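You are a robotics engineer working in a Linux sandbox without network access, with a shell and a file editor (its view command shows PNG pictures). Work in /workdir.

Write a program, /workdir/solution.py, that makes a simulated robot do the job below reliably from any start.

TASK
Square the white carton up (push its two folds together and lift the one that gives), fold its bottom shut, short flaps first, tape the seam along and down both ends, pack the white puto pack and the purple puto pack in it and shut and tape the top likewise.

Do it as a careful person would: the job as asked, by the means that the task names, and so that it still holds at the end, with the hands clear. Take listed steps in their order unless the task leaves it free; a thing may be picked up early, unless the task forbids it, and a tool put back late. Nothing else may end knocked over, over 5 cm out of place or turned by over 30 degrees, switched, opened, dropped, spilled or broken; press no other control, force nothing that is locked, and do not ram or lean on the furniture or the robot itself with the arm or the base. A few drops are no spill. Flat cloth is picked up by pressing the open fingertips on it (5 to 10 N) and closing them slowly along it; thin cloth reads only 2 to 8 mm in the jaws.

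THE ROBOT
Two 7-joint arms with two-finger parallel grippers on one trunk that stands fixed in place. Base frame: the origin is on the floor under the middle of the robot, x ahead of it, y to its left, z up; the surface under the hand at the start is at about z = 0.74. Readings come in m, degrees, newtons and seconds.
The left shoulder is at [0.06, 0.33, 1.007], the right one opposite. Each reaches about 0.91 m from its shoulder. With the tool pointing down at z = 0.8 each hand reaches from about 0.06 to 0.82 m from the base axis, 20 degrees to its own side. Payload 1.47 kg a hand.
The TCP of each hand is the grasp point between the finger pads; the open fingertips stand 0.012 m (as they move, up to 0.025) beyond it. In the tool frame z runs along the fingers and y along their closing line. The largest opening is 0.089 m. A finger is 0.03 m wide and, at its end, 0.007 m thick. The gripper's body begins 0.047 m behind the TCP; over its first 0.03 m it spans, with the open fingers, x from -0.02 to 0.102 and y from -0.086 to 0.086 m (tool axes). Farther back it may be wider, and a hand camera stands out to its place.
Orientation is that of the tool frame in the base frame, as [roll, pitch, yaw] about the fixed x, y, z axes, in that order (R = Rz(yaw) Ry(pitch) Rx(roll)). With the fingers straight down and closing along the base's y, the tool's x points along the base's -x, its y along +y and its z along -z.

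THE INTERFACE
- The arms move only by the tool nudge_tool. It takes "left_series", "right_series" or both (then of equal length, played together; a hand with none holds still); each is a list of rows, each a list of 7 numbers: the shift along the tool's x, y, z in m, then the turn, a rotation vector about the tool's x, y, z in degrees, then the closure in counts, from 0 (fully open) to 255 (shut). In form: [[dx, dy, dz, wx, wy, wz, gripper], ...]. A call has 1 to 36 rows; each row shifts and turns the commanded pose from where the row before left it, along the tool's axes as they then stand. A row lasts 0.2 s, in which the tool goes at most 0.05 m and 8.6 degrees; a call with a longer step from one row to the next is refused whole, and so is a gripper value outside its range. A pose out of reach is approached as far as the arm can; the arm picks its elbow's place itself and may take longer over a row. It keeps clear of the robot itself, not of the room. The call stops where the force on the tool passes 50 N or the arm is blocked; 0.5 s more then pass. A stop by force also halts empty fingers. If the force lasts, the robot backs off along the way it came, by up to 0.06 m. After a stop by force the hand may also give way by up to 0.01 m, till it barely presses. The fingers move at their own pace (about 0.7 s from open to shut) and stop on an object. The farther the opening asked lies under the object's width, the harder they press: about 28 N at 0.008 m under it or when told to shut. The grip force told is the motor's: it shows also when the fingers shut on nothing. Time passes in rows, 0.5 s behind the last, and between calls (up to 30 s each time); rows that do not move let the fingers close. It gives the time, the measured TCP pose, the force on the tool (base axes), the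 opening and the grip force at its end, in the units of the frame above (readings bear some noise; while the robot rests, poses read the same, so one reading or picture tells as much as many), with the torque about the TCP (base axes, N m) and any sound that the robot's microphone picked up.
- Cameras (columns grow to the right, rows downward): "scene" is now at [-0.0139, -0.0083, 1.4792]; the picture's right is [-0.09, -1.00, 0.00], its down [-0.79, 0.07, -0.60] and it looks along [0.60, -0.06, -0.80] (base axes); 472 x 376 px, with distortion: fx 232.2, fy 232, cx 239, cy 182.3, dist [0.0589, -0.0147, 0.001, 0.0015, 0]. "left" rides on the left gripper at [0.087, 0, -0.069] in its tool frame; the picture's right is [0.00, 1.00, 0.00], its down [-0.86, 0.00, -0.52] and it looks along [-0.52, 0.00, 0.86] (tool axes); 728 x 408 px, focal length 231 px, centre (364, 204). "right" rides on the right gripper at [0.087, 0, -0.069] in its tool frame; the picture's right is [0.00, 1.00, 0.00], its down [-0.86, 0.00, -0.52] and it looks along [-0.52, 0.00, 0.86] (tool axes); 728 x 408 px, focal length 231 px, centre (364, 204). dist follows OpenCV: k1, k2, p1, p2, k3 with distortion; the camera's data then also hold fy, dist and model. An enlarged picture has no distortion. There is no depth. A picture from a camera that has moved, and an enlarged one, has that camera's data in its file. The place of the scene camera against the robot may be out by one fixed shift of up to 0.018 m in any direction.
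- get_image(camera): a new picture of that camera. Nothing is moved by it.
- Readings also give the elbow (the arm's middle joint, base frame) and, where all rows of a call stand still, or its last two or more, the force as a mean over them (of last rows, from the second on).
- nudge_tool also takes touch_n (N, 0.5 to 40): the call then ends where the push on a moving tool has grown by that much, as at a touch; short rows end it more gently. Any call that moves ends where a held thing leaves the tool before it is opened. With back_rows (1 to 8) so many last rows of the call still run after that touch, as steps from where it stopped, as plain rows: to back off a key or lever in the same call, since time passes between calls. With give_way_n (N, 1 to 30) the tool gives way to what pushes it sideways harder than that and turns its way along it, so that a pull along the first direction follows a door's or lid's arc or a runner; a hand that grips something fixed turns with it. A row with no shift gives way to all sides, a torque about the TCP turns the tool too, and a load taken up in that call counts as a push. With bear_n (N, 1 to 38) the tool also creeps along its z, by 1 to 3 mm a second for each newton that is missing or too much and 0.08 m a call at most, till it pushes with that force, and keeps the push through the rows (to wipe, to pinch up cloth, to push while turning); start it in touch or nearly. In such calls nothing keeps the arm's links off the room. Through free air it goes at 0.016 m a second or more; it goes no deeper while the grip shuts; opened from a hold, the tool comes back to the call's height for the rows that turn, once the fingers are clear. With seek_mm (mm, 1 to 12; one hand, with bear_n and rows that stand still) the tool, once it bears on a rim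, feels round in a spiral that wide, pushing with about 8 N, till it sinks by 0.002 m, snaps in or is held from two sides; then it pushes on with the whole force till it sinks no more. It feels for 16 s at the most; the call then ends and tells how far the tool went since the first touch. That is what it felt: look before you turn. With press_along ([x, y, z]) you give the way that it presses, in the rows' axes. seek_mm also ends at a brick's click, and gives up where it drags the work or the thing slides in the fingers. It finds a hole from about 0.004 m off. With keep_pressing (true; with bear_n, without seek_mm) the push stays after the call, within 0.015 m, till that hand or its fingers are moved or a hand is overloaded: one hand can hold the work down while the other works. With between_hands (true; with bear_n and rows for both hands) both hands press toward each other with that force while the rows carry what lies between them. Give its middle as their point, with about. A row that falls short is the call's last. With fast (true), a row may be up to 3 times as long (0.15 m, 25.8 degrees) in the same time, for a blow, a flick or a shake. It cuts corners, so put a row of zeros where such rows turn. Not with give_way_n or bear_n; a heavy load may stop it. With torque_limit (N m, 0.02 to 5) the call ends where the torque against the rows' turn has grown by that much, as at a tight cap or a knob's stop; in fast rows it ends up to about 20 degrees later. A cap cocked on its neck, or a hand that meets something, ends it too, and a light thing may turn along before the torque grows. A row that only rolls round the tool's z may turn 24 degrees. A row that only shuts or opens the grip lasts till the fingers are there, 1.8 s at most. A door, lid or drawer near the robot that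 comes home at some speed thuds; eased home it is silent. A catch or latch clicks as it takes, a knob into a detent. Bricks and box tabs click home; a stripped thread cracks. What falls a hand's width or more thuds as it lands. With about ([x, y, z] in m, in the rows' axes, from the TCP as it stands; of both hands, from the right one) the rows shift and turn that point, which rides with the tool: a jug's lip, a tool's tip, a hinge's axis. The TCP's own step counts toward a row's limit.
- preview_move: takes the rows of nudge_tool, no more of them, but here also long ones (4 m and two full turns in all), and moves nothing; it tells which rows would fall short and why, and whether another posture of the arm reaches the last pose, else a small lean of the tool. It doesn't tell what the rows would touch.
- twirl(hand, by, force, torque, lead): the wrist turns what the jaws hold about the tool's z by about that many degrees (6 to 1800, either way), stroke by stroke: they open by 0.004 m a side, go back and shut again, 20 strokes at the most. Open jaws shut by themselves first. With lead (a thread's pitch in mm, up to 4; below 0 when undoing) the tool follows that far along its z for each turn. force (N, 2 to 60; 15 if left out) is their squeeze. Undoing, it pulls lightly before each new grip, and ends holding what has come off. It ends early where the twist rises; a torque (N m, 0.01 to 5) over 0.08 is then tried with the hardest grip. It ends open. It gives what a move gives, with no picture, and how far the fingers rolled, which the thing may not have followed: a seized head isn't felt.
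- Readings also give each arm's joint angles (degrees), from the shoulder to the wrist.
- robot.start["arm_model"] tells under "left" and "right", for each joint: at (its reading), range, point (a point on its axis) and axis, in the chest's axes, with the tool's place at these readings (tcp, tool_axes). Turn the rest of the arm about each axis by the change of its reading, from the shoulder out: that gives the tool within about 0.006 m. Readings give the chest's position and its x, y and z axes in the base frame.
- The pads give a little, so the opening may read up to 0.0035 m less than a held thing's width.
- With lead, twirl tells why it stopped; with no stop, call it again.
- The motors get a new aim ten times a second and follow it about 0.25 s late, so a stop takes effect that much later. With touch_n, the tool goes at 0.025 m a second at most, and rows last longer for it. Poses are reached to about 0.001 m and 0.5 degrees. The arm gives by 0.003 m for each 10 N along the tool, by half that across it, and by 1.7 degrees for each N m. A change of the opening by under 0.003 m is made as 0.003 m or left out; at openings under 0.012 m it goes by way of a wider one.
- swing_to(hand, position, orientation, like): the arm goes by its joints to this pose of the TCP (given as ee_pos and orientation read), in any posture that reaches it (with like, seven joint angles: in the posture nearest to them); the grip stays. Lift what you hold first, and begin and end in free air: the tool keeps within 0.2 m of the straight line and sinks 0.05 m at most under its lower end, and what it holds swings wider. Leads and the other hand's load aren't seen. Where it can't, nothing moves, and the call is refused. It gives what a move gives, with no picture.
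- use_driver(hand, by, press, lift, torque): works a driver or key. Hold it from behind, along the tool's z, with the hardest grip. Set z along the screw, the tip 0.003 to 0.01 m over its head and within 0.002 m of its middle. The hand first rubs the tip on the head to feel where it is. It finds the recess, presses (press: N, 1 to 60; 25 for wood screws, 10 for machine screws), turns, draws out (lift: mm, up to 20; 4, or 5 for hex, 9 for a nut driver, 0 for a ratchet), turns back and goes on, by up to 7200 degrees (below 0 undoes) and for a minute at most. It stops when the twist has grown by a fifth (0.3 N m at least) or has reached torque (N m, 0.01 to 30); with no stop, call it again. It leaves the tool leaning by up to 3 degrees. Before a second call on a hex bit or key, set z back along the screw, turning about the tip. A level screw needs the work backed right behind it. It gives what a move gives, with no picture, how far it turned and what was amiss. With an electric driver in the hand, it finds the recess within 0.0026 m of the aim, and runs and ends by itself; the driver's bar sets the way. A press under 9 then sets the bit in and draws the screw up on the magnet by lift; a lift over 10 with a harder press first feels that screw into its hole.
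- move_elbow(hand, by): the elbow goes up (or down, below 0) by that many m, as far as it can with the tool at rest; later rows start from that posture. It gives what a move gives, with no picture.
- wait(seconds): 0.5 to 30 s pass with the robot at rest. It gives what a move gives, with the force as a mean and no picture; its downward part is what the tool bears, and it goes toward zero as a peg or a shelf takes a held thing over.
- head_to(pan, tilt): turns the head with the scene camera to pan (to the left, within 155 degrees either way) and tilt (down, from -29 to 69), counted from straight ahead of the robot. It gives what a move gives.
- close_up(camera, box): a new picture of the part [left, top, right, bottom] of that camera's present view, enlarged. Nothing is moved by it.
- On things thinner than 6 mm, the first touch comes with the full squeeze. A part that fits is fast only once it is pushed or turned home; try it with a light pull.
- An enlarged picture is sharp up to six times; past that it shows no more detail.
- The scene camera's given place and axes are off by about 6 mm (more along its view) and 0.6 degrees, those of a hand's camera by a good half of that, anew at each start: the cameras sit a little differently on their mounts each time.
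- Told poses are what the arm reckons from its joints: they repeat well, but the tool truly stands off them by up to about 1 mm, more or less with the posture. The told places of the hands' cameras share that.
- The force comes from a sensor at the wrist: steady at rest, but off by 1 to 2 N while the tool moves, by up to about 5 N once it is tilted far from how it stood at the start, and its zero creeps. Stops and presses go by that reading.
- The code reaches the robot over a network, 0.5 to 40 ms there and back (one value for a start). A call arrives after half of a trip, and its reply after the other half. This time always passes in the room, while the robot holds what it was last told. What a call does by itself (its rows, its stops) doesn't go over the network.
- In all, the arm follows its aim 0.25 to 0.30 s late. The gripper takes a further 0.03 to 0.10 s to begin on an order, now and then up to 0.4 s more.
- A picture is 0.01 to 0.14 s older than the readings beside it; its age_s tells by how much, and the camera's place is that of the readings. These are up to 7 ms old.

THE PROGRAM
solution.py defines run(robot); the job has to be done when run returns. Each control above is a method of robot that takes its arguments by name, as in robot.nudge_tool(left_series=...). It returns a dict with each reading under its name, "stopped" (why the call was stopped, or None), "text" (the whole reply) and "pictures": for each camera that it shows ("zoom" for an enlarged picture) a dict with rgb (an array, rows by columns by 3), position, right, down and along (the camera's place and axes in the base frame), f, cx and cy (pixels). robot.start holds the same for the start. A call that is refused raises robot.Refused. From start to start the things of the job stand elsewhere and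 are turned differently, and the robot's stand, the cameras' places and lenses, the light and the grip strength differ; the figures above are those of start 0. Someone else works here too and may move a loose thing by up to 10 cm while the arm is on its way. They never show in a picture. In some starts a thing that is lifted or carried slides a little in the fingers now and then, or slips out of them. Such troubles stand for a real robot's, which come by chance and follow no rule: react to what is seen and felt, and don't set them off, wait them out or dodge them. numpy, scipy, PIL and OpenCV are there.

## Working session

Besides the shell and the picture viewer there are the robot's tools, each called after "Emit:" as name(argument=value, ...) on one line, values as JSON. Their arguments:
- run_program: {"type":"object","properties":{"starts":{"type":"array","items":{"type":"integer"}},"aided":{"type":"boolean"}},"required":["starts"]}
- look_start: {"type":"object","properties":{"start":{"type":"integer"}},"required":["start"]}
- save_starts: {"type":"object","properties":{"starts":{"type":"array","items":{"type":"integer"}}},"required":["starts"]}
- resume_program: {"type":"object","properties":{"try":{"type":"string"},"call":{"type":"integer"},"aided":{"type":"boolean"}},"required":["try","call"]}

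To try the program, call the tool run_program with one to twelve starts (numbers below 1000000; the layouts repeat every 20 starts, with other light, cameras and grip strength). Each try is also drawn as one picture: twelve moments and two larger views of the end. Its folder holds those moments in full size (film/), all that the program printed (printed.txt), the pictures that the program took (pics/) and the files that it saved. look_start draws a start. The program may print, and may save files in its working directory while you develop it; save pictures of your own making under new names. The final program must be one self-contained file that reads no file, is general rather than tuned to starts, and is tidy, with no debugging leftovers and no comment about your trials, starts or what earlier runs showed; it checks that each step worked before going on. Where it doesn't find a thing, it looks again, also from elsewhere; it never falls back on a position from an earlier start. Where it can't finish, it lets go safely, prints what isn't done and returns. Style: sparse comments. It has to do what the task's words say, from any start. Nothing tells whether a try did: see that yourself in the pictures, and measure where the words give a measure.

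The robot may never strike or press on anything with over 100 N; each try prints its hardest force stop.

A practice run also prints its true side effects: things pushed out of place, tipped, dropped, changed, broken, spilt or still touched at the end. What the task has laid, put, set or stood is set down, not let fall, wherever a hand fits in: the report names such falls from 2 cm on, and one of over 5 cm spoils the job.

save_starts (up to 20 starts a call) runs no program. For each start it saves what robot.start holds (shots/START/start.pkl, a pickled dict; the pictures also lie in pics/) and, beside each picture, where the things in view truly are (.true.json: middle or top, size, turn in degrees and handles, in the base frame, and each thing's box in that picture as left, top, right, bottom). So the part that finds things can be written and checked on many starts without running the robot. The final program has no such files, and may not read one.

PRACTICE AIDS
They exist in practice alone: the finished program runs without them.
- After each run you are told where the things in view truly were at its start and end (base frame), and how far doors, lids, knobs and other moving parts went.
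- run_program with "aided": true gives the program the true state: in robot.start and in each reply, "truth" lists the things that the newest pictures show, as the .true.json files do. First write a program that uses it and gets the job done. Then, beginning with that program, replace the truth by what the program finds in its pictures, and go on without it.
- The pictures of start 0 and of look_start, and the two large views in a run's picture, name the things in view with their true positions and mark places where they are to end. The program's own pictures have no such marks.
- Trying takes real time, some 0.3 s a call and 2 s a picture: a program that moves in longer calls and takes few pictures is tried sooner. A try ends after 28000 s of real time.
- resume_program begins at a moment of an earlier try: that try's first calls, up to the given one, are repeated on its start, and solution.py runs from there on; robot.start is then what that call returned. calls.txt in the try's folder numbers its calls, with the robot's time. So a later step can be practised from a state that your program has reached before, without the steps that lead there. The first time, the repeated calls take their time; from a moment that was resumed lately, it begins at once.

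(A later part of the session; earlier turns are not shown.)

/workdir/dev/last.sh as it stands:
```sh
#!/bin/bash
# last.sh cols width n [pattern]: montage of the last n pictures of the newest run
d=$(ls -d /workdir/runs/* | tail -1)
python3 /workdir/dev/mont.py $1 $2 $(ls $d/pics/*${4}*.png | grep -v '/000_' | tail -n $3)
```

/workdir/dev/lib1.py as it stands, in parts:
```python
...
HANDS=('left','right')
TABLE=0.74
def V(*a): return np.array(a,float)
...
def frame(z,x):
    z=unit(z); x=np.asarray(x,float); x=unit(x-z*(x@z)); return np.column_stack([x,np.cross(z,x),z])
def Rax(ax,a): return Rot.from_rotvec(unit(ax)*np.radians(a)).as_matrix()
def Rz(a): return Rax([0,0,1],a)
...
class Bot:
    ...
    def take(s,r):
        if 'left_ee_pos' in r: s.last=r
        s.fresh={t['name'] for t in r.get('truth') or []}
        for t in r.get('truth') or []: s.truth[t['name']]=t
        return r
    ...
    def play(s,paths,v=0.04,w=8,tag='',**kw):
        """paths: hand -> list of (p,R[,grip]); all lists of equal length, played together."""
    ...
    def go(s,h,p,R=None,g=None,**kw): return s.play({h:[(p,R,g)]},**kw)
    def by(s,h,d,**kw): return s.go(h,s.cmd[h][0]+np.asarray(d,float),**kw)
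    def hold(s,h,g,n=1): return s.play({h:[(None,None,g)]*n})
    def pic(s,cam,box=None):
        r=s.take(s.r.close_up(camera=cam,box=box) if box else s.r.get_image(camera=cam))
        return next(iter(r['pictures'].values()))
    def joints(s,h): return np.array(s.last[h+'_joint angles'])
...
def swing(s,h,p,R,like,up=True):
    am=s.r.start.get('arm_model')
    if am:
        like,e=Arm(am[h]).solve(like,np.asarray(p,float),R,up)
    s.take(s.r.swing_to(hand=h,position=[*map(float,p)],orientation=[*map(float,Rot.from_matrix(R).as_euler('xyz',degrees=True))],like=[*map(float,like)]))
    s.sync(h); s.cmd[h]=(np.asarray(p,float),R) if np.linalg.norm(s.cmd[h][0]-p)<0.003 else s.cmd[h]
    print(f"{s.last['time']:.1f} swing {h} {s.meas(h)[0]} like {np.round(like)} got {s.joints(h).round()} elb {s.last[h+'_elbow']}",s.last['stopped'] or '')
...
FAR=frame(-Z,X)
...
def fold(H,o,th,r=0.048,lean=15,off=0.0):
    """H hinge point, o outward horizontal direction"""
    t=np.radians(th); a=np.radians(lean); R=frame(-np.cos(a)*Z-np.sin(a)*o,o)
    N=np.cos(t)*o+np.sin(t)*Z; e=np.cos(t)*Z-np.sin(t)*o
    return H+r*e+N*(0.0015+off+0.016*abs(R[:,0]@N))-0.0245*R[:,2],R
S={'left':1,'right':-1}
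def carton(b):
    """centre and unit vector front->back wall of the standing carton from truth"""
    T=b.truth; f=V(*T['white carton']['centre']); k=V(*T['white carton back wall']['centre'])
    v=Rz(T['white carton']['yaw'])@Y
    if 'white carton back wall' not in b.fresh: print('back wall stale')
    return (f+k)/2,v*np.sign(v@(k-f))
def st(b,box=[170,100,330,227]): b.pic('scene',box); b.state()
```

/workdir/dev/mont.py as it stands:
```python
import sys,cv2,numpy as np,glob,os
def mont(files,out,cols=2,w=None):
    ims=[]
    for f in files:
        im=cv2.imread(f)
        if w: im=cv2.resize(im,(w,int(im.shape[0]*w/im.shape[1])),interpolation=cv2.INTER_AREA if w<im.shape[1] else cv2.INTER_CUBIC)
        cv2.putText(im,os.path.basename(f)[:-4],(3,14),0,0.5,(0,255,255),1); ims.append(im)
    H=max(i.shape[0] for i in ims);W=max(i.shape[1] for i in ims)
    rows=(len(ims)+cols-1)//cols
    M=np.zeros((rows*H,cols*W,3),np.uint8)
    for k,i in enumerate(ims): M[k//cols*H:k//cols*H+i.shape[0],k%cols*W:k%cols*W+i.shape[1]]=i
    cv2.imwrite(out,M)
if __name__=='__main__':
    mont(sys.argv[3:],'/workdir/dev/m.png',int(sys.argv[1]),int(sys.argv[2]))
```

Emit:
resume_program(try="026_start6", call=83, aided=true)

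```text
start 6: the program ran to its end; ended at 140 s after 11 calls; force stops 0; side effects: cake carton left bottom is still touched; cake carton back bottom is still touched; cake carton right bottom is still touched; picture: runs/027_start6/film.png
truly, at the start (base frame, m): white carton middle [0.516, -0.015, 0.741], turned -90.0 degrees; white puto pack middle [0.546, 0.17, 0.762], turned -2.0 degrees; white carton inside top [0.471, -0.015, 0.818], turned -90.0 degrees; purple puto pack middle [0.616, 0.321, 0.762], turned -161.0 degrees; white carton back bottom flap middle [0.428, -0.165, 0.75], turned to 0.0 degrees (shut 90.0, open 0.0); white carton back wall middle [0.516, -0.165, 0.75], turned to 178.0 degrees (shut 90.0, open 0.0); white carton front bottom flap middle [0.428, -0.015, 0.741], turned to 0.0 degrees (shut 90.0, open 0.0); white carton back top flap middle [0.604, -0.165, 0.75], turned to 0.0 degrees (shut 90.0, open 0.0); white carton left bottom flap middle [0.431, 0.02, 0.748], turned to 0.0 degrees (shut 90.0, open 0.0); white carton left wall middle [0.516, 0.02, 0.748], turned to 2.0 degrees (shut 90.0, open 0.0); white carton front top flap middle [0.604, -0.015, 0.741], turned to 0.0 degrees (shut 90.0, open 0.0); white carton left top flap middle [0.601, 0.02, 0.748], turned to 0.0 degrees (shut 90.0, open 0.0); red tape gun middle [0.54, -0.416, 0.769], turned 10.0 degrees
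truly, at the end (base frame, m): white carton middle [0.445, -0.143, 0.866], turned -39.0 degrees; white puto pack middle [0.45, 0.451, 0.762], turned -2.0 degrees; white carton inside top [0.494, -0.084, 0.91], turned -39.0 degrees; purple puto pack middle [0.616, 0.321, 0.762], turned -161.0 degrees; white carton back bottom flap middle [0.548, -0.029, 0.953], turned to 0.1 degrees (shut 90.0, open 0.0); white carton front bottom flap middle [0.445, -0.143, 0.953], turned to -0.2 degrees (shut 90.0, open 0.0); white carton right bottom flap middle [0.556, -0.133, 0.924], turned to 71.1 degrees (shut 90.0, open 0.0); white carton back wall middle [0.547, -0.029, 0.865], turned to 92.7 degrees (shut 90.0, open 0.0); white carton left bottom flap middle [0.438, -0.04, 0.921], turned to 75.9 degrees (shut 90.0, open 0.0); white carton right wall middle [0.583, -0.157, 0.865], turned to 87.3 degrees (shut 90.0, open 0.0); white carton left wall middle [0.41, -0.015, 0.866], turned to 87.3 degrees (shut 90.0, open 0.0); white carton back top flap middle [0.547, -0.029, 0.777], turned to 0.3 degrees (shut 90.0, open 0.0); white carton right top flap middle [0.582, -0.157, 0.781], turned to -0.0 degrees (shut 90.0, open 0.0); white carton front top flap middle [0.446, -0.143, 0.778], turned to 1.0 degrees (shut 90.0, open 0.0); white carton left top flap middle [0.41, -0.015, 0.781], turned to -0.0 degrees (shut 90.0, open 0.0); red tape gun middle [0.54, -0.416, 0.769], turned 10.0 degrees
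truly, parts that move: white carton back bottom flap turns from 90 (shut) to 0 (open) degrees: 0 at the start, 0 to 0.1 on the way, 0.1 at the end; white carton back wall turns from 90 (shut) to 0 (open) degrees: 178 at the start, 91.5 to 178 on the way, 92.7 at the end; white carton front bottom flap turns from 90 (shut) to 0 (open) degrees: 0 at the start, -0.2 to 0.2 on the way, -0.2 at the end; white carton back top flap turns from 90 (shut) to 0 (open) degrees: 0 at the start, 0 to 0.4 on the way, 0.3 at the end; white carton left bottom flap turns from 90 (shut) to 0 (open) degrees: 0 at the start, 0 to 75.9 on the way, 75.9 at the end; white carton left wall turns from 90 (shut) to 0 (open) degrees: 2 at the start, 2 to 88.5 on the way, 87.3 at the end; white carton front top flap turns from 90 (shut) to 0 (open) degrees: 0 at the start, 0 to 1 on the way, 1 at the end; white carton left top flap turns from 90 (shut) to 0 (open) degrees: 0 at the start, 0 to 0 on the way, -0 at the end
136.0  l[ 0.532 -0.059  0.969] F[0.3 0.3 0.1]  
   tool F [ 0.3974  0.1105 -0.1409] T [ 0.0067 -0.0633 -0.0308]
136.8  l[ 0.532 -0.059  0.962] F[-0.2  0.1 -0.2]  
   tool F [ 0.0073 -0.2229  0.2007] T [-0.0504 -0.0061 -0.0049]
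     lb=64 rb=66 lw=87 [0.445, -0.143, 0.865] -39.0 90 
137.6  l[ 0.532 -0.06   0.955] F[ 0.2 -0.2  0.4]  
   tool F [-0.1137  0.2731 -0.3905] T [ 0.0089  0.0173 -0.011 ]
138.3  l[ 0.532 -0.059  0.948] F[-0.3  0.5  1. ]  
   tool F [ 0.1832 -0.5093 -1.0233] T [-0.061  -0.0011 -0.0241]
     lb=74 rb=72 lw=87 [0.445, -0.143, 0.865] -39.0 90 
139.1  l[ 0.533 -0.06   0.947] F[-2.8  2.5  8.7] ERR[ 1. -0.  6.] 1  
   tool F [-0.0596 -3.5805 -8.7725] T [-0.1986  0.1907 -0.0693]
139.8  l[ 0.534 -0.06   0.946] F[-4.2  3.5 15.9] ERR[ 2. -1. 13.] 1  
   tool F [ -0.4951  -5.0494 -16.0299] T [-0.2764  0.4199 -0.0765]
     lb=76 rb=71 lw=87 [0.445, -0.143, 0.866] -39.0 90 
time: 139.8
left_ee_pos: [0.5336, -0.0598, 0.9465]
left_orientation: [178.8, 5.2, 60.2]
left_wrist_force: [-4.2, 3.5, 15.9]
left_wrist_torque: [0.23, -0.44, 0.11]
left_finger_gap: 0.0884
left_grip_force: 0.2
left_joint angles: [36.7, 27.6, 1.3, 83.8, 4.8, 66.8, 96.3]
left_elbow: [0.205, 0.22, 1.2419]
right_ee_pos: [0.4588, -0.1863, 0.9871]
right_orientation: [179.9, 14.9, -120.0]
right_wrist_force: [-0.1, 0.2, -0.2]
right_wrist_torque: [-0.03, -0.01, 0.0]
right_finger_gap: 0.0
right_grip_force: 20.4
right_joint angles: [11.8, -17.1, 3.1, 134.4, 14.4, 53.0, 127.1]
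right_elbow: [0.024, -0.3349, 1.302]
left joints allow a turn about the tool's z of: [300.0, -90.0]
chest position: [-0.0006, 0.0002, 1.0069]
chest axes: [[1.0, 0.0, 0.0004], [0.0, 1.0, -0.0001], [-0.0004, 0.0001, 1.0]]
head pan, tilt: [7.7, 50.5]
stops so far: 3, the hardest at 64 N
```

```bash
cd /workdir; dev/last.sh 2 728 5
```

```text
(no output)
```

View /workdir/dev/m.png

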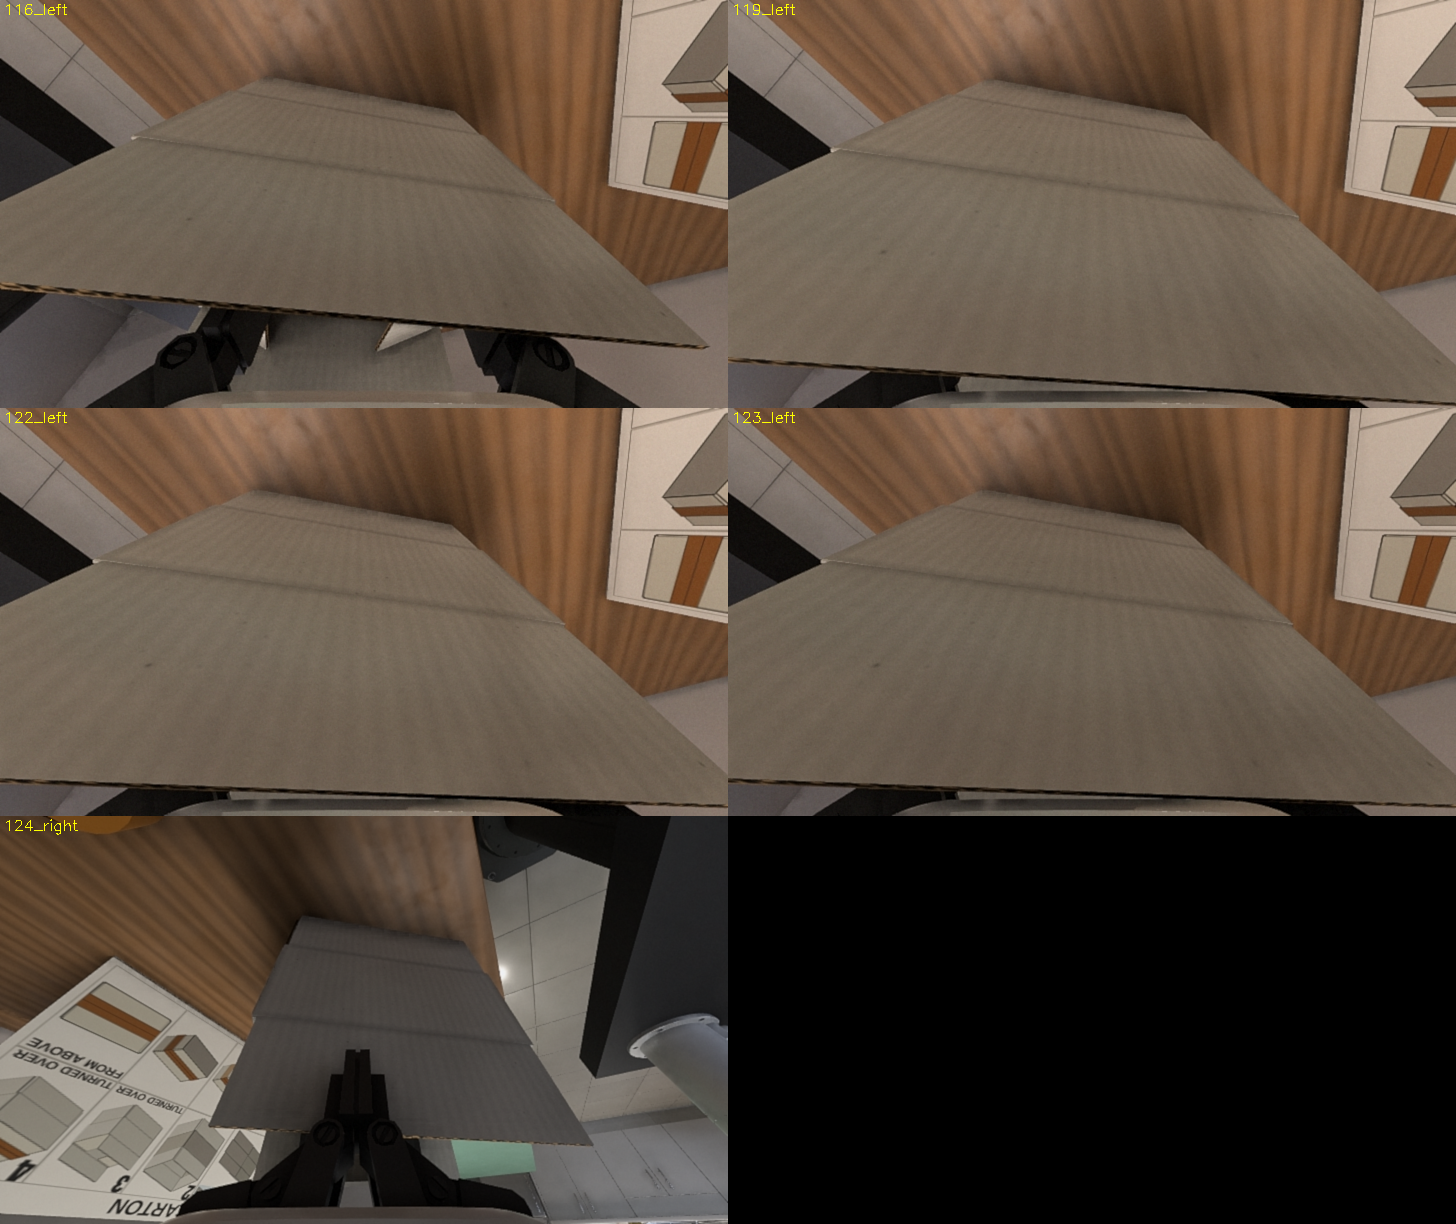

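```bash
cd /workdir; cat > dev/exp.py <<'EOF'

def run(robot):
    b=Bot(robot); st(b)
    C,v=carton(b); t=np.cross(Z,v); print(C,v)
    H={h:C+S[h]*v*0.0765+0.05*Z for h in HANDS}
    R=frame(-Z-0.1*v,v); P=C+0.025*v+0.0485*Z-0.0123*R[:,2]
    b.play({'left':[(P+0.12*Z,R,0),(P+0.05*Z,R,0)],'right':[fold(H['right']+0.06*Z,-v,0,off=0.03),(*fold(H['right'],-v,0,off=0.02),255)]})
    b.go('left',P-0.008*Z,v=0.01); st(b)
    for ths in ((0,15,30),(45,60),(70,80,90)):
        b.play({'right':[fold(H['right'],-v,a,r=0.048-0.008*a/90,lean=20) for a in ths]},v=0.008); st(b)
    b.by('left',0.12*Z); st(b)
EOF
cat dev/lib1.py dev/exp.py > solution.py
```

```text
(no output)
```

Emit:
resume_program(try="026_start6", call=82, aided=true)

```text
start 6: the program ran to its end; ended at 144 s after 12 calls; force stops 0; side effects: none; picture: runs/028_start6/film.png
truly, at the start (base frame, m): white carton middle [0.516, -0.015, 0.741], turned -90.0 degrees; white puto pack middle [0.546, 0.17, 0.762], turned -2.0 degrees; white carton inside top [0.471, -0.015, 0.818], turned -90.0 degrees; purple puto pack middle [0.616, 0.321, 0.762], turned -161.0 degrees; white carton back bottom flap middle [0.428, -0.165, 0.75], turned to 0.0 degrees (shut 90.0, open 0.0); white carton back wall middle [0.516, -0.165, 0.75], turned to 178.0 degrees (shut 90.0, open 0.0); white carton front bottom flap middle [0.428, -0.015, 0.741], turned to 0.0 degrees (shut 90.0, open 0.0); white carton back top flap middle [0.604, -0.165, 0.75], turned to 0.0 degrees (shut 90.0, open 0.0); white carton left bottom flap middle [0.431, 0.02, 0.748], turned to 0.0 degrees (shut 90.0, open 0.0); white carton left wall middle [0.516, 0.02, 0.748], turned to 2.0 degrees (shut 90.0, open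 0.0); white carton front top flap middle [0.604, -0.015, 0.741], turned to 0.0 degrees (shut 90.0, open 0.0); white carton left top flap middle [0.601, 0.02, 0.748], turned to 0.0 degrees (shut 90.0, open 0.0); red tape gun middle [0.54, -0.416, 0.769], turned 10.0 degrees
truly, at the end (base frame, m): white carton middle [0.484, -0.103, 0.865], turned -39.0 degrees; white puto pack middle [0.45, 0.451, 0.762], turned -2.0 degrees; white carton inside top [0.532, -0.043, 0.91], turned -39.0 degrees; purple puto pack middle [0.616, 0.321, 0.762], turned -161.0 degrees; white carton front bottom flap middle [0.485, -0.102, 0.953], turned to 1.3 degrees (shut 90.0, open 0.0); white carton left bottom flap middle [0.474, 0.002, 0.927], turned to 66.1 degrees (shut 90.0, open 0.0); white carton right bottom flap middle [0.595, -0.092, 0.927], turned to 66.4 degrees (shut 90.0, open 0.0); white carton back bottom flap middle [0.585, 0.013, 0.953], turned to 0.6 degrees (shut 90.0, open 0.0); white carton left wall middle [0.448, 0.025, 0.865], turned to 87.7 degrees (shut 90.0, open 0.0); white carton front top flap middle [0.484, -0.103, 0.778], turned to -1.5 degrees (shut 90.0, open 0.0); white carton right wall middle [0.622, -0.115, 0.865], turned to 87.7 degrees (shut 90.0, open 0.0); white carton back wall middle [0.585, 0.013, 0.865], turned to 92.3 degrees (shut 90.0, open 0.0); white carton left top flap middle [0.448, 0.025, 0.781], turned to -0.0 degrees (shut 90.0, open 0.0); white carton right top flap middle [0.621, -0.115, 0.781], turned to -0.0 degrees (shut 90.0, open 0.0); white carton back top flap middle [0.584, 0.012, 0.778], turned to 1.0 degrees (shut 90.0, open 0.0); red tape gun middle [0.54, -0.416, 0.769], turned 10.0 degrees
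truly, parts that move: white carton back bottom flap turns from 90 (shut) to 0 (open) degrees: 0 at the start, -0.2 to 12.9 on the way, 0.6 at the end; white carton back wall turns from 90 (shut) to 0 (open) degrees: 178 at the start, 91.5 to 178 on the way, 92.3 at the end; white carton front bottom flap turns from 90 (shut) to 0 (open) degrees: 0 at the start, 0 to 11.6 on the way, 1.3 at the end; white carton back top flap turns from 90 (shut) to 0 (open) degrees: 0 at the start, 0 to 8.2 on the way, 1 at the end; white carton left bottom flap turns from 90 (shut) to 0 (open) degrees: 0 at the start, 0 to 99.2 on the way, 66.1 at the end; white carton left wall turns from 90 (shut) to 0 (open) degrees: 2 at the start, 2 to 88.5 on the way, 87.7 at the end; white carton front top flap turns from 90 (shut) to 0 (open) degrees: 0 at the start, -7.6 to 1 on the way, -1.5 at the end; white carton left top flap turns from 90 (shut) to 0 (open) degrees: 0 at the start, 0 to 0 on the way, -0 at the end
     lb=64 rb=66 lw=87 [0.445, -0.143, 0.865] -39.0 90 
[ 0.4965 -0.086   0.865 ] [0.6293 0.7771 0.    ]
135.7  l[ 0.512 -0.065  0.976] F[-0.6  0.3  0.3] r[ 0.421 -0.178  0.987] F[-0.2  0.  -0.2]  
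137.5  l[ 0.512 -0.065  0.919] F[-0.9  0.3  1.8]  
     lb=99 rb=97 lw=88 [0.449, -0.146, 0.865] -40.0 90 
139.5  r[ 0.451 -0.142  0.984] F[-1.4 -2.   0.7]  
     fb=7 lb=98 rb=97 bt=6 lw=87 [0.463, -0.13, 0.866] -39.0 90 
140.8  r[ 0.465 -0.126  0.965] F[-3.6 -4.3  4.1]  
     bb=8 fb=12 lb=98 rb=97 bt=7 ft=-3 lw=87 [0.477, -0.114, 0.865] -38.0 90 
142.2  r[ 0.468 -0.123  0.948] F[-4.6 -6.1  5.4] ERR[-0. -2.  3.] 0  
     bb=13 fb=8 lb=98 rb=97 bt=8 ft=-8 lw=87 [0.482, -0.107, 0.865] -38.0 90 
143.5  l[ 0.512 -0.065  1.039] F[0.1 0.4 0.1]  
     lb=66 rb=66 lw=88 [0.484, -0.103, 0.865] -39.0 90
```

```bash
cd /workdir; dev/last.sh 3 400 6
```

```text
(no output)
```

View /workdir/dev/m.png

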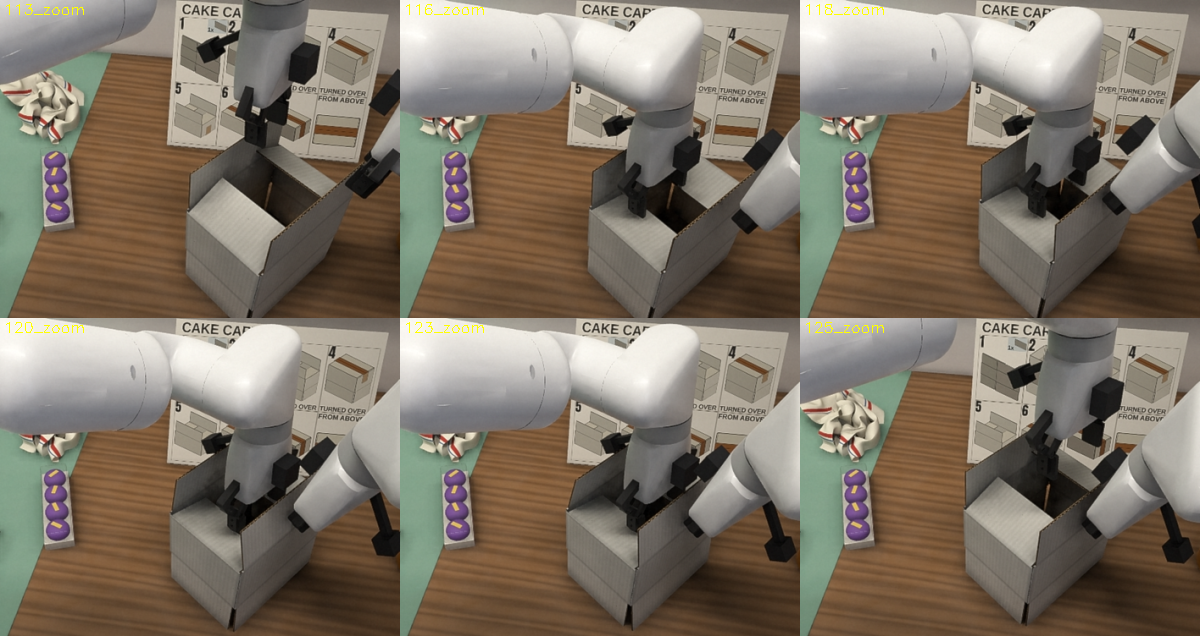

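```bash
cd /workdir
cat >> dev/lib1.py <<'EOF'
def edge(H,o,th,lean=20,pre=0.0,r=0.0755):
    t=np.radians(th); a=np.radians(lean); R=frame(-np.cos(a)*Z-np.sin(a)*o,o)
    return H+r*(np.cos(t)*Z-np.sin(t)*o)+(pre-0.0245)*R[:,2],R
EOF
cat > dev/exp.py <<'EOF'

def run(robot):
    b=Bot(robot); st(b)
    C,v=carton(b); t=np.cross(Z,v); print(C,v)
    H={h:C+S[h]*v*0.0765+0.05*Z for h in HANDS}
    R=frame(-Z-0.1*v,v); P=C+0.025*v+0.0485*Z-0.0123*R[:,2]
    b.play({'left':[(P+0.12*Z,R,0),(P+0.05*Z,R,0)],'right':[edge(H['right'],-v,0,pre=-0.03),(*edge(H['right'],-v,0,pre=-0.015),255)]})
    b.go('left',P-0.01*Z,v=0.01); st(b)
    b.play({'right':[edge(H['right'],-v,0,pre=0.003)]},v=0.004); st(b)
    for ths in ((5,10),(15,20),(25,30),(35,40)):
        b.play({'right':[edge(H['right'],-v,a,pre=0.003) for a in ths]},v=0.004); st(b)
    b.by('left',0.12*Z+0.03*v); st(b)
    for ths in ((50,60),(70,80,88)):
        b.play({'right':[edge(H['right'],-v,a,pre=0.003,r=0.0755-0.035*(a-40)/48) for a in ths]},v=0.008); st(b)
EOF
cat dev/lib1.py dev/exp.py > solution.py
```

```text
(no output)
```

Emit:
resume_program(try="026_start6", call=82, aided=true)

```text
start 6: the program ran to its end; ended at 150 s after 20 calls; force stops 0; side effects: cake carton front bottom is still touched; picture: runs/029_start6/film.png
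truly, at the start (base frame, m): white carton middle [0.516, -0.015, 0.741], turned -90.0 degrees; white puto pack middle [0.546, 0.17, 0.762], turned -2.0 degrees; white carton inside top [0.471, -0.015, 0.818], turned -90.0 degrees; purple puto pack middle [0.616, 0.321, 0.762], turned -161.0 degrees; white carton back bottom flap middle [0.428, -0.165, 0.75], turned to 0.0 degrees (shut 90.0, open 0.0); white carton back wall middle [0.516, -0.165, 0.75], turned to 178.0 degrees (shut 90.0, open 0.0); white carton front bottom flap middle [0.428, -0.015, 0.741], turned to 0.0 degrees (shut 90.0, open 0.0); white carton back top flap middle [0.604, -0.165, 0.75], turned to 0.0 degrees (shut 90.0, open 0.0); white carton left bottom flap middle [0.431, 0.02, 0.748], turned to 0.0 degrees (shut 90.0, open 0.0); white carton left wall middle [0.516, 0.02, 0.748], turned to 2.0 degrees (shut 90.0, open 0.0); white carton front top flap middle [0.604, -0.015, 0.741], turned to 0.0 degrees (shut 90.0, open 0.0); white carton left top flap middle [0.601, 0.02, 0.748], turned to 0.0 degrees (shut 90.0, open 0.0); red tape gun middle [0.54, -0.416, 0.769], turned 10.0 degrees
truly, at the end (base frame, m): white carton middle [0.437, -0.153, 0.864], turned -39.0 degrees; white puto pack middle [0.45, 0.451, 0.762], turned -2.0 degrees; white carton inside top [0.485, -0.095, 0.91], turned -39.0 degrees; purple puto pack middle [0.616, 0.321, 0.762], turned -161.0 degrees; white carton front bottom flap middle [0.461, -0.124, 0.914], turned to 90.3 degrees (shut 90.0, open 0.0); white carton back bottom flap middle [0.539, -0.04, 0.953], turned to -0.3 degrees (shut 90.0, open 0.0); white carton left bottom flap middle [0.43, -0.051, 0.911], turned to 90.0 degrees (shut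 90.0, open 0.0); white carton right bottom flap middle [0.546, -0.142, 0.911], turned to 90.0 degrees (shut 90.0, open 0.0); white carton back wall middle [0.539, -0.039, 0.865], turned to 92.6 degrees (shut 90.0, open 0.0); white carton right wall middle [0.574, -0.167, 0.865], turned to 87.4 degrees (shut 90.0, open 0.0); white carton left wall middle [0.402, -0.025, 0.865], turned to 87.4 degrees (shut 90.0, open 0.0); white carton front top flap middle [0.442, -0.148, 0.777], turned to 10.2 degrees (shut 90.0, open 0.0); white carton back top flap middle [0.54, -0.038, 0.778], turned to -0.7 degrees (shut 90.0, open 0.0); white carton right top flap middle [0.575, -0.167, 0.78], turned to -0.0 degrees (shut 90.0, open 0.0); white carton left top flap middle [0.402, -0.025, 0.78], turned to -0.0 degrees (shut 90.0, open 0.0); red tape gun middle [0.54, -0.416, 0.769], turned 10.0 degrees
truly, parts that move: white carton back bottom flap turns from 90 (shut) to 0 (open) degrees: 0 at the start, -0.3 to 0 on the way, -0.3 at the end; white carton back wall turns from 90 (shut) to 0 (open) degrees: 178 at the start, 92.6 to 178 on the way, 92.6 at the end; white carton front bottom flap turns from 90 (shut) to 0 (open) degrees: 0 at the start, -0.1 to 90.3 on the way, 90.3 at the end; white carton back top flap turns from 90 (shut) to 0 (open) degrees: 0 at the start, -0.7 to 2.2 on the way, -0.7 at the end; white carton left bottom flap turns from 90 (shut) to 0 (open) degrees: 0 at the start, 0 to 100.4 on the way, 90 at the end; white carton left wall turns from 90 (shut) to 0 (open) degrees: 2 at the start, 2 to 87.4 on the way, 87.4 at the end; white carton front top flap turns from 90 (shut) to 0 (open) degrees: 0 at the start, -0.8 to 10.2 on the way, 10.2 at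 the end; white carton left top flap turns from 90 (shut) to 0 (open) degrees: 0 at the start, 0 to 0 on the way, -0 at the end
     lb=64 rb=66 lw=87 [0.445, -0.143, 0.865] -39.0 90 
[ 0.4965 -0.086   0.865 ] [0.6293 0.7771 0.    ]
136.3  l[ 0.512 -0.066  0.976] F[ 0.   0.1 -0.1] r[ 0.439 -0.156  1.028] F[-0.1 -0.3 -0.3]  
138.0  l[ 0.512 -0.065  0.916] F[0.2 0.1 2.3]  
     lb=100 rb=99 lw=87 [0.445, -0.143, 0.865] -39.0 90 
139.6  r[ 0.444 -0.15   1.014] F[-1.1  0.1  4.3] ERR[-0.  1.  3.] 0  
     lb=100 rb=100 lw=87 [0.445, -0.143, 0.865] -39.0 90 
140.9  r[ 0.452 -0.141  1.013] F[-1.7 -1.   5.3] ERR[-0. -0.  4.] 0  
     fb=10 lb=100 rb=99 lw=87 [0.446, -0.143, 0.865] -39.0 90 
142.3  r[ 0.46  -0.131  1.01 ] F[-1.9 -1.4  6. ] ERR[-0.  0.  4.] 0  
     fb=19 lb=100 rb=99 bt=2 lw=87 [0.447, -0.141, 0.865] -39.0 90 
143.7  r[ 0.468 -0.121  1.005] F[-0.8 -0.5  5.7] ERR[0. 0. 5.] 0  
     fb=29 lb=100 rb=99 bt=2 lw=87 [0.447, -0.141, 0.865] -39.0 90 
145.1  r[ 0.474 -0.113  0.998] F[ 0.6 -0.7  5.9] ERR[0. 1. 5.] 0  
     fb=39 lb=100 rb=100 bt=2 lw=87 [0.447, -0.142, 0.865] -39.0 90 
146.5  l[ 0.531 -0.042  1.036] F[ 0.   0.  -0.7]  
     fb=40 lb=89 rb=83 bt=2 lw=87 [0.447, -0.142, 0.865] -39.0 90 
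147.8  r[ 0.478 -0.109  0.969] F[0.5 0.  3.7] ERR[1. 1. 4.] 0  
     fb=64 lb=89 rb=87 ft=2 lw=87 [0.444, -0.145, 0.865] -39.0 90 
149.6  r[ 0.47  -0.118  0.943] F[0.6 1.2 8.7] ERR[1. 2. 7.] 1  
     fb=90 lb=90 rb=90 ft=10 lw=87 [0.437, -0.153, 0.864] -39.0 90
```

```bash
cd /workdir; dev/last.sh 4 400 8
```

```text
(no output)
```

View /workdir/dev/m.png

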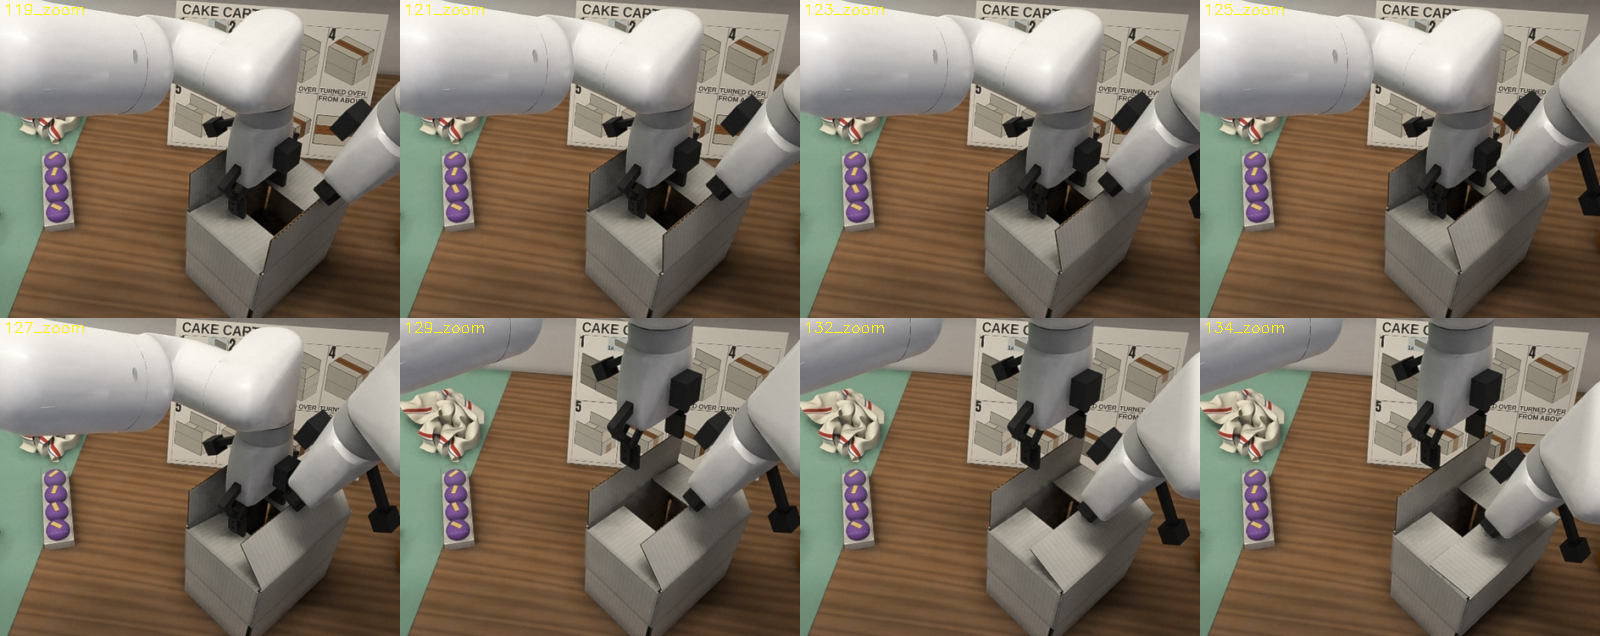

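```bash
cd /workdir
tail -1 runs/029_start6/calls.txt
cat >> dev/lib1.py <<'EOF'
ROLLER=V(0.1415,-0.0505,0.030); GRIP=V(-0.058,-0.017,0.0294); HELD=Rax(Y,-46.5)@FAR
def gun(pr,psi,ax):
    t=np.cross(Z,ax); a=np.radians(psi); gx=-np.cos(a)*t+np.sin(a)*Z
    G=frame(-ax,gx); return (pr-G@(ROLLER-GRIP),G@HELD)
def getgun(b):
    T=b.truth['red tape gun']; G=V(*T['centre'][:2],TABLE); Rg=Rz(T['yaw'])
    R=Rg@Rax(Y,-40)@FAR; p=G+Rg@GRIP
    b.swing('right',p+0.14*Z,R,[-16,-2,1,131,0,51,-25])
    b.play({'right':[(p+0.06*Z,R,130),(p,R)]},v=0.02); b.hold('right',255,3); b.by('right',0.25*Z)
EOF
cat > dev/exp.py <<'EOF'

def run(robot):
    b=Bot(robot); st(b)
    C,v=carton(b); t=np.cross(Z,v); print(C,v)
    H={h:C+S[h]*v*0.0765+0.05*Z for h in HANDS}
    b.take(robot.wait(seconds=6))
    b.play({'right':[edge(H['right'],-v,a,r=0.055,pre=-0.003) for a in (70,55,40)]+[edge(H['right'],-v,40,pre=-0.08)]},v=0.015); st(b)
    C,v=carton(b); t=np.cross(Z,v); print(C,v)
    H={h:C+S[h]*v*0.0765+0.05*Z for h in HANDS}
    b.by('right',-0.1*v)
    b.play({'left':[(*edge(H['left'],v,0,pre=-0.04),255),edge(H['left'],v,0,pre=-0.01)]})
    b.play({'left':[edge(H['left'],v,a,pre=0.003) for a in (0,10,20,30,40,50,60,70,80)]},v=0.006); st(b)
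    b.take(robot.wait(seconds=6))
    b.play({'left':[edge(H['left'],v,a) for a in (70,55,40)]+[edge(H['left'],v,40,pre=-0.08)]},v=0.015); st(b)
    getgun(b); st(b)
    C,v=carton(b); t=np.cross(Z,v); print(C,v)
    R=frame(-Z-0.2*t,t); P=C+0.03*t+0.0515*Z-0.021*R[:,2]
    b.play({'left':[(P+0.1*Z,R,82),(P+0.06*Z,R)]}); print(b.joints('left'))
    b.go('left',P,v=0.01); st(b)
    b.swing('right',*gun(C-0.17*t+0.06*Z,268,v),[1,23,2,94,50,52,96])
    b.play({'right':[gun(C-0.14*t+0.0*Z,268,v)]},v=0.02); st(b)
    b.by('right',0.03*t,touch_n=2,v=0.004); b.by('right',0.004*t); st(b)
    b.by('right',0.03*Z,v=0.005); st(b); b.pic('right'); b.pic('left')
EOF
cat dev/lib1.py dev/exp.py > solution.py
```

```text
102 149.6 s close_up
```

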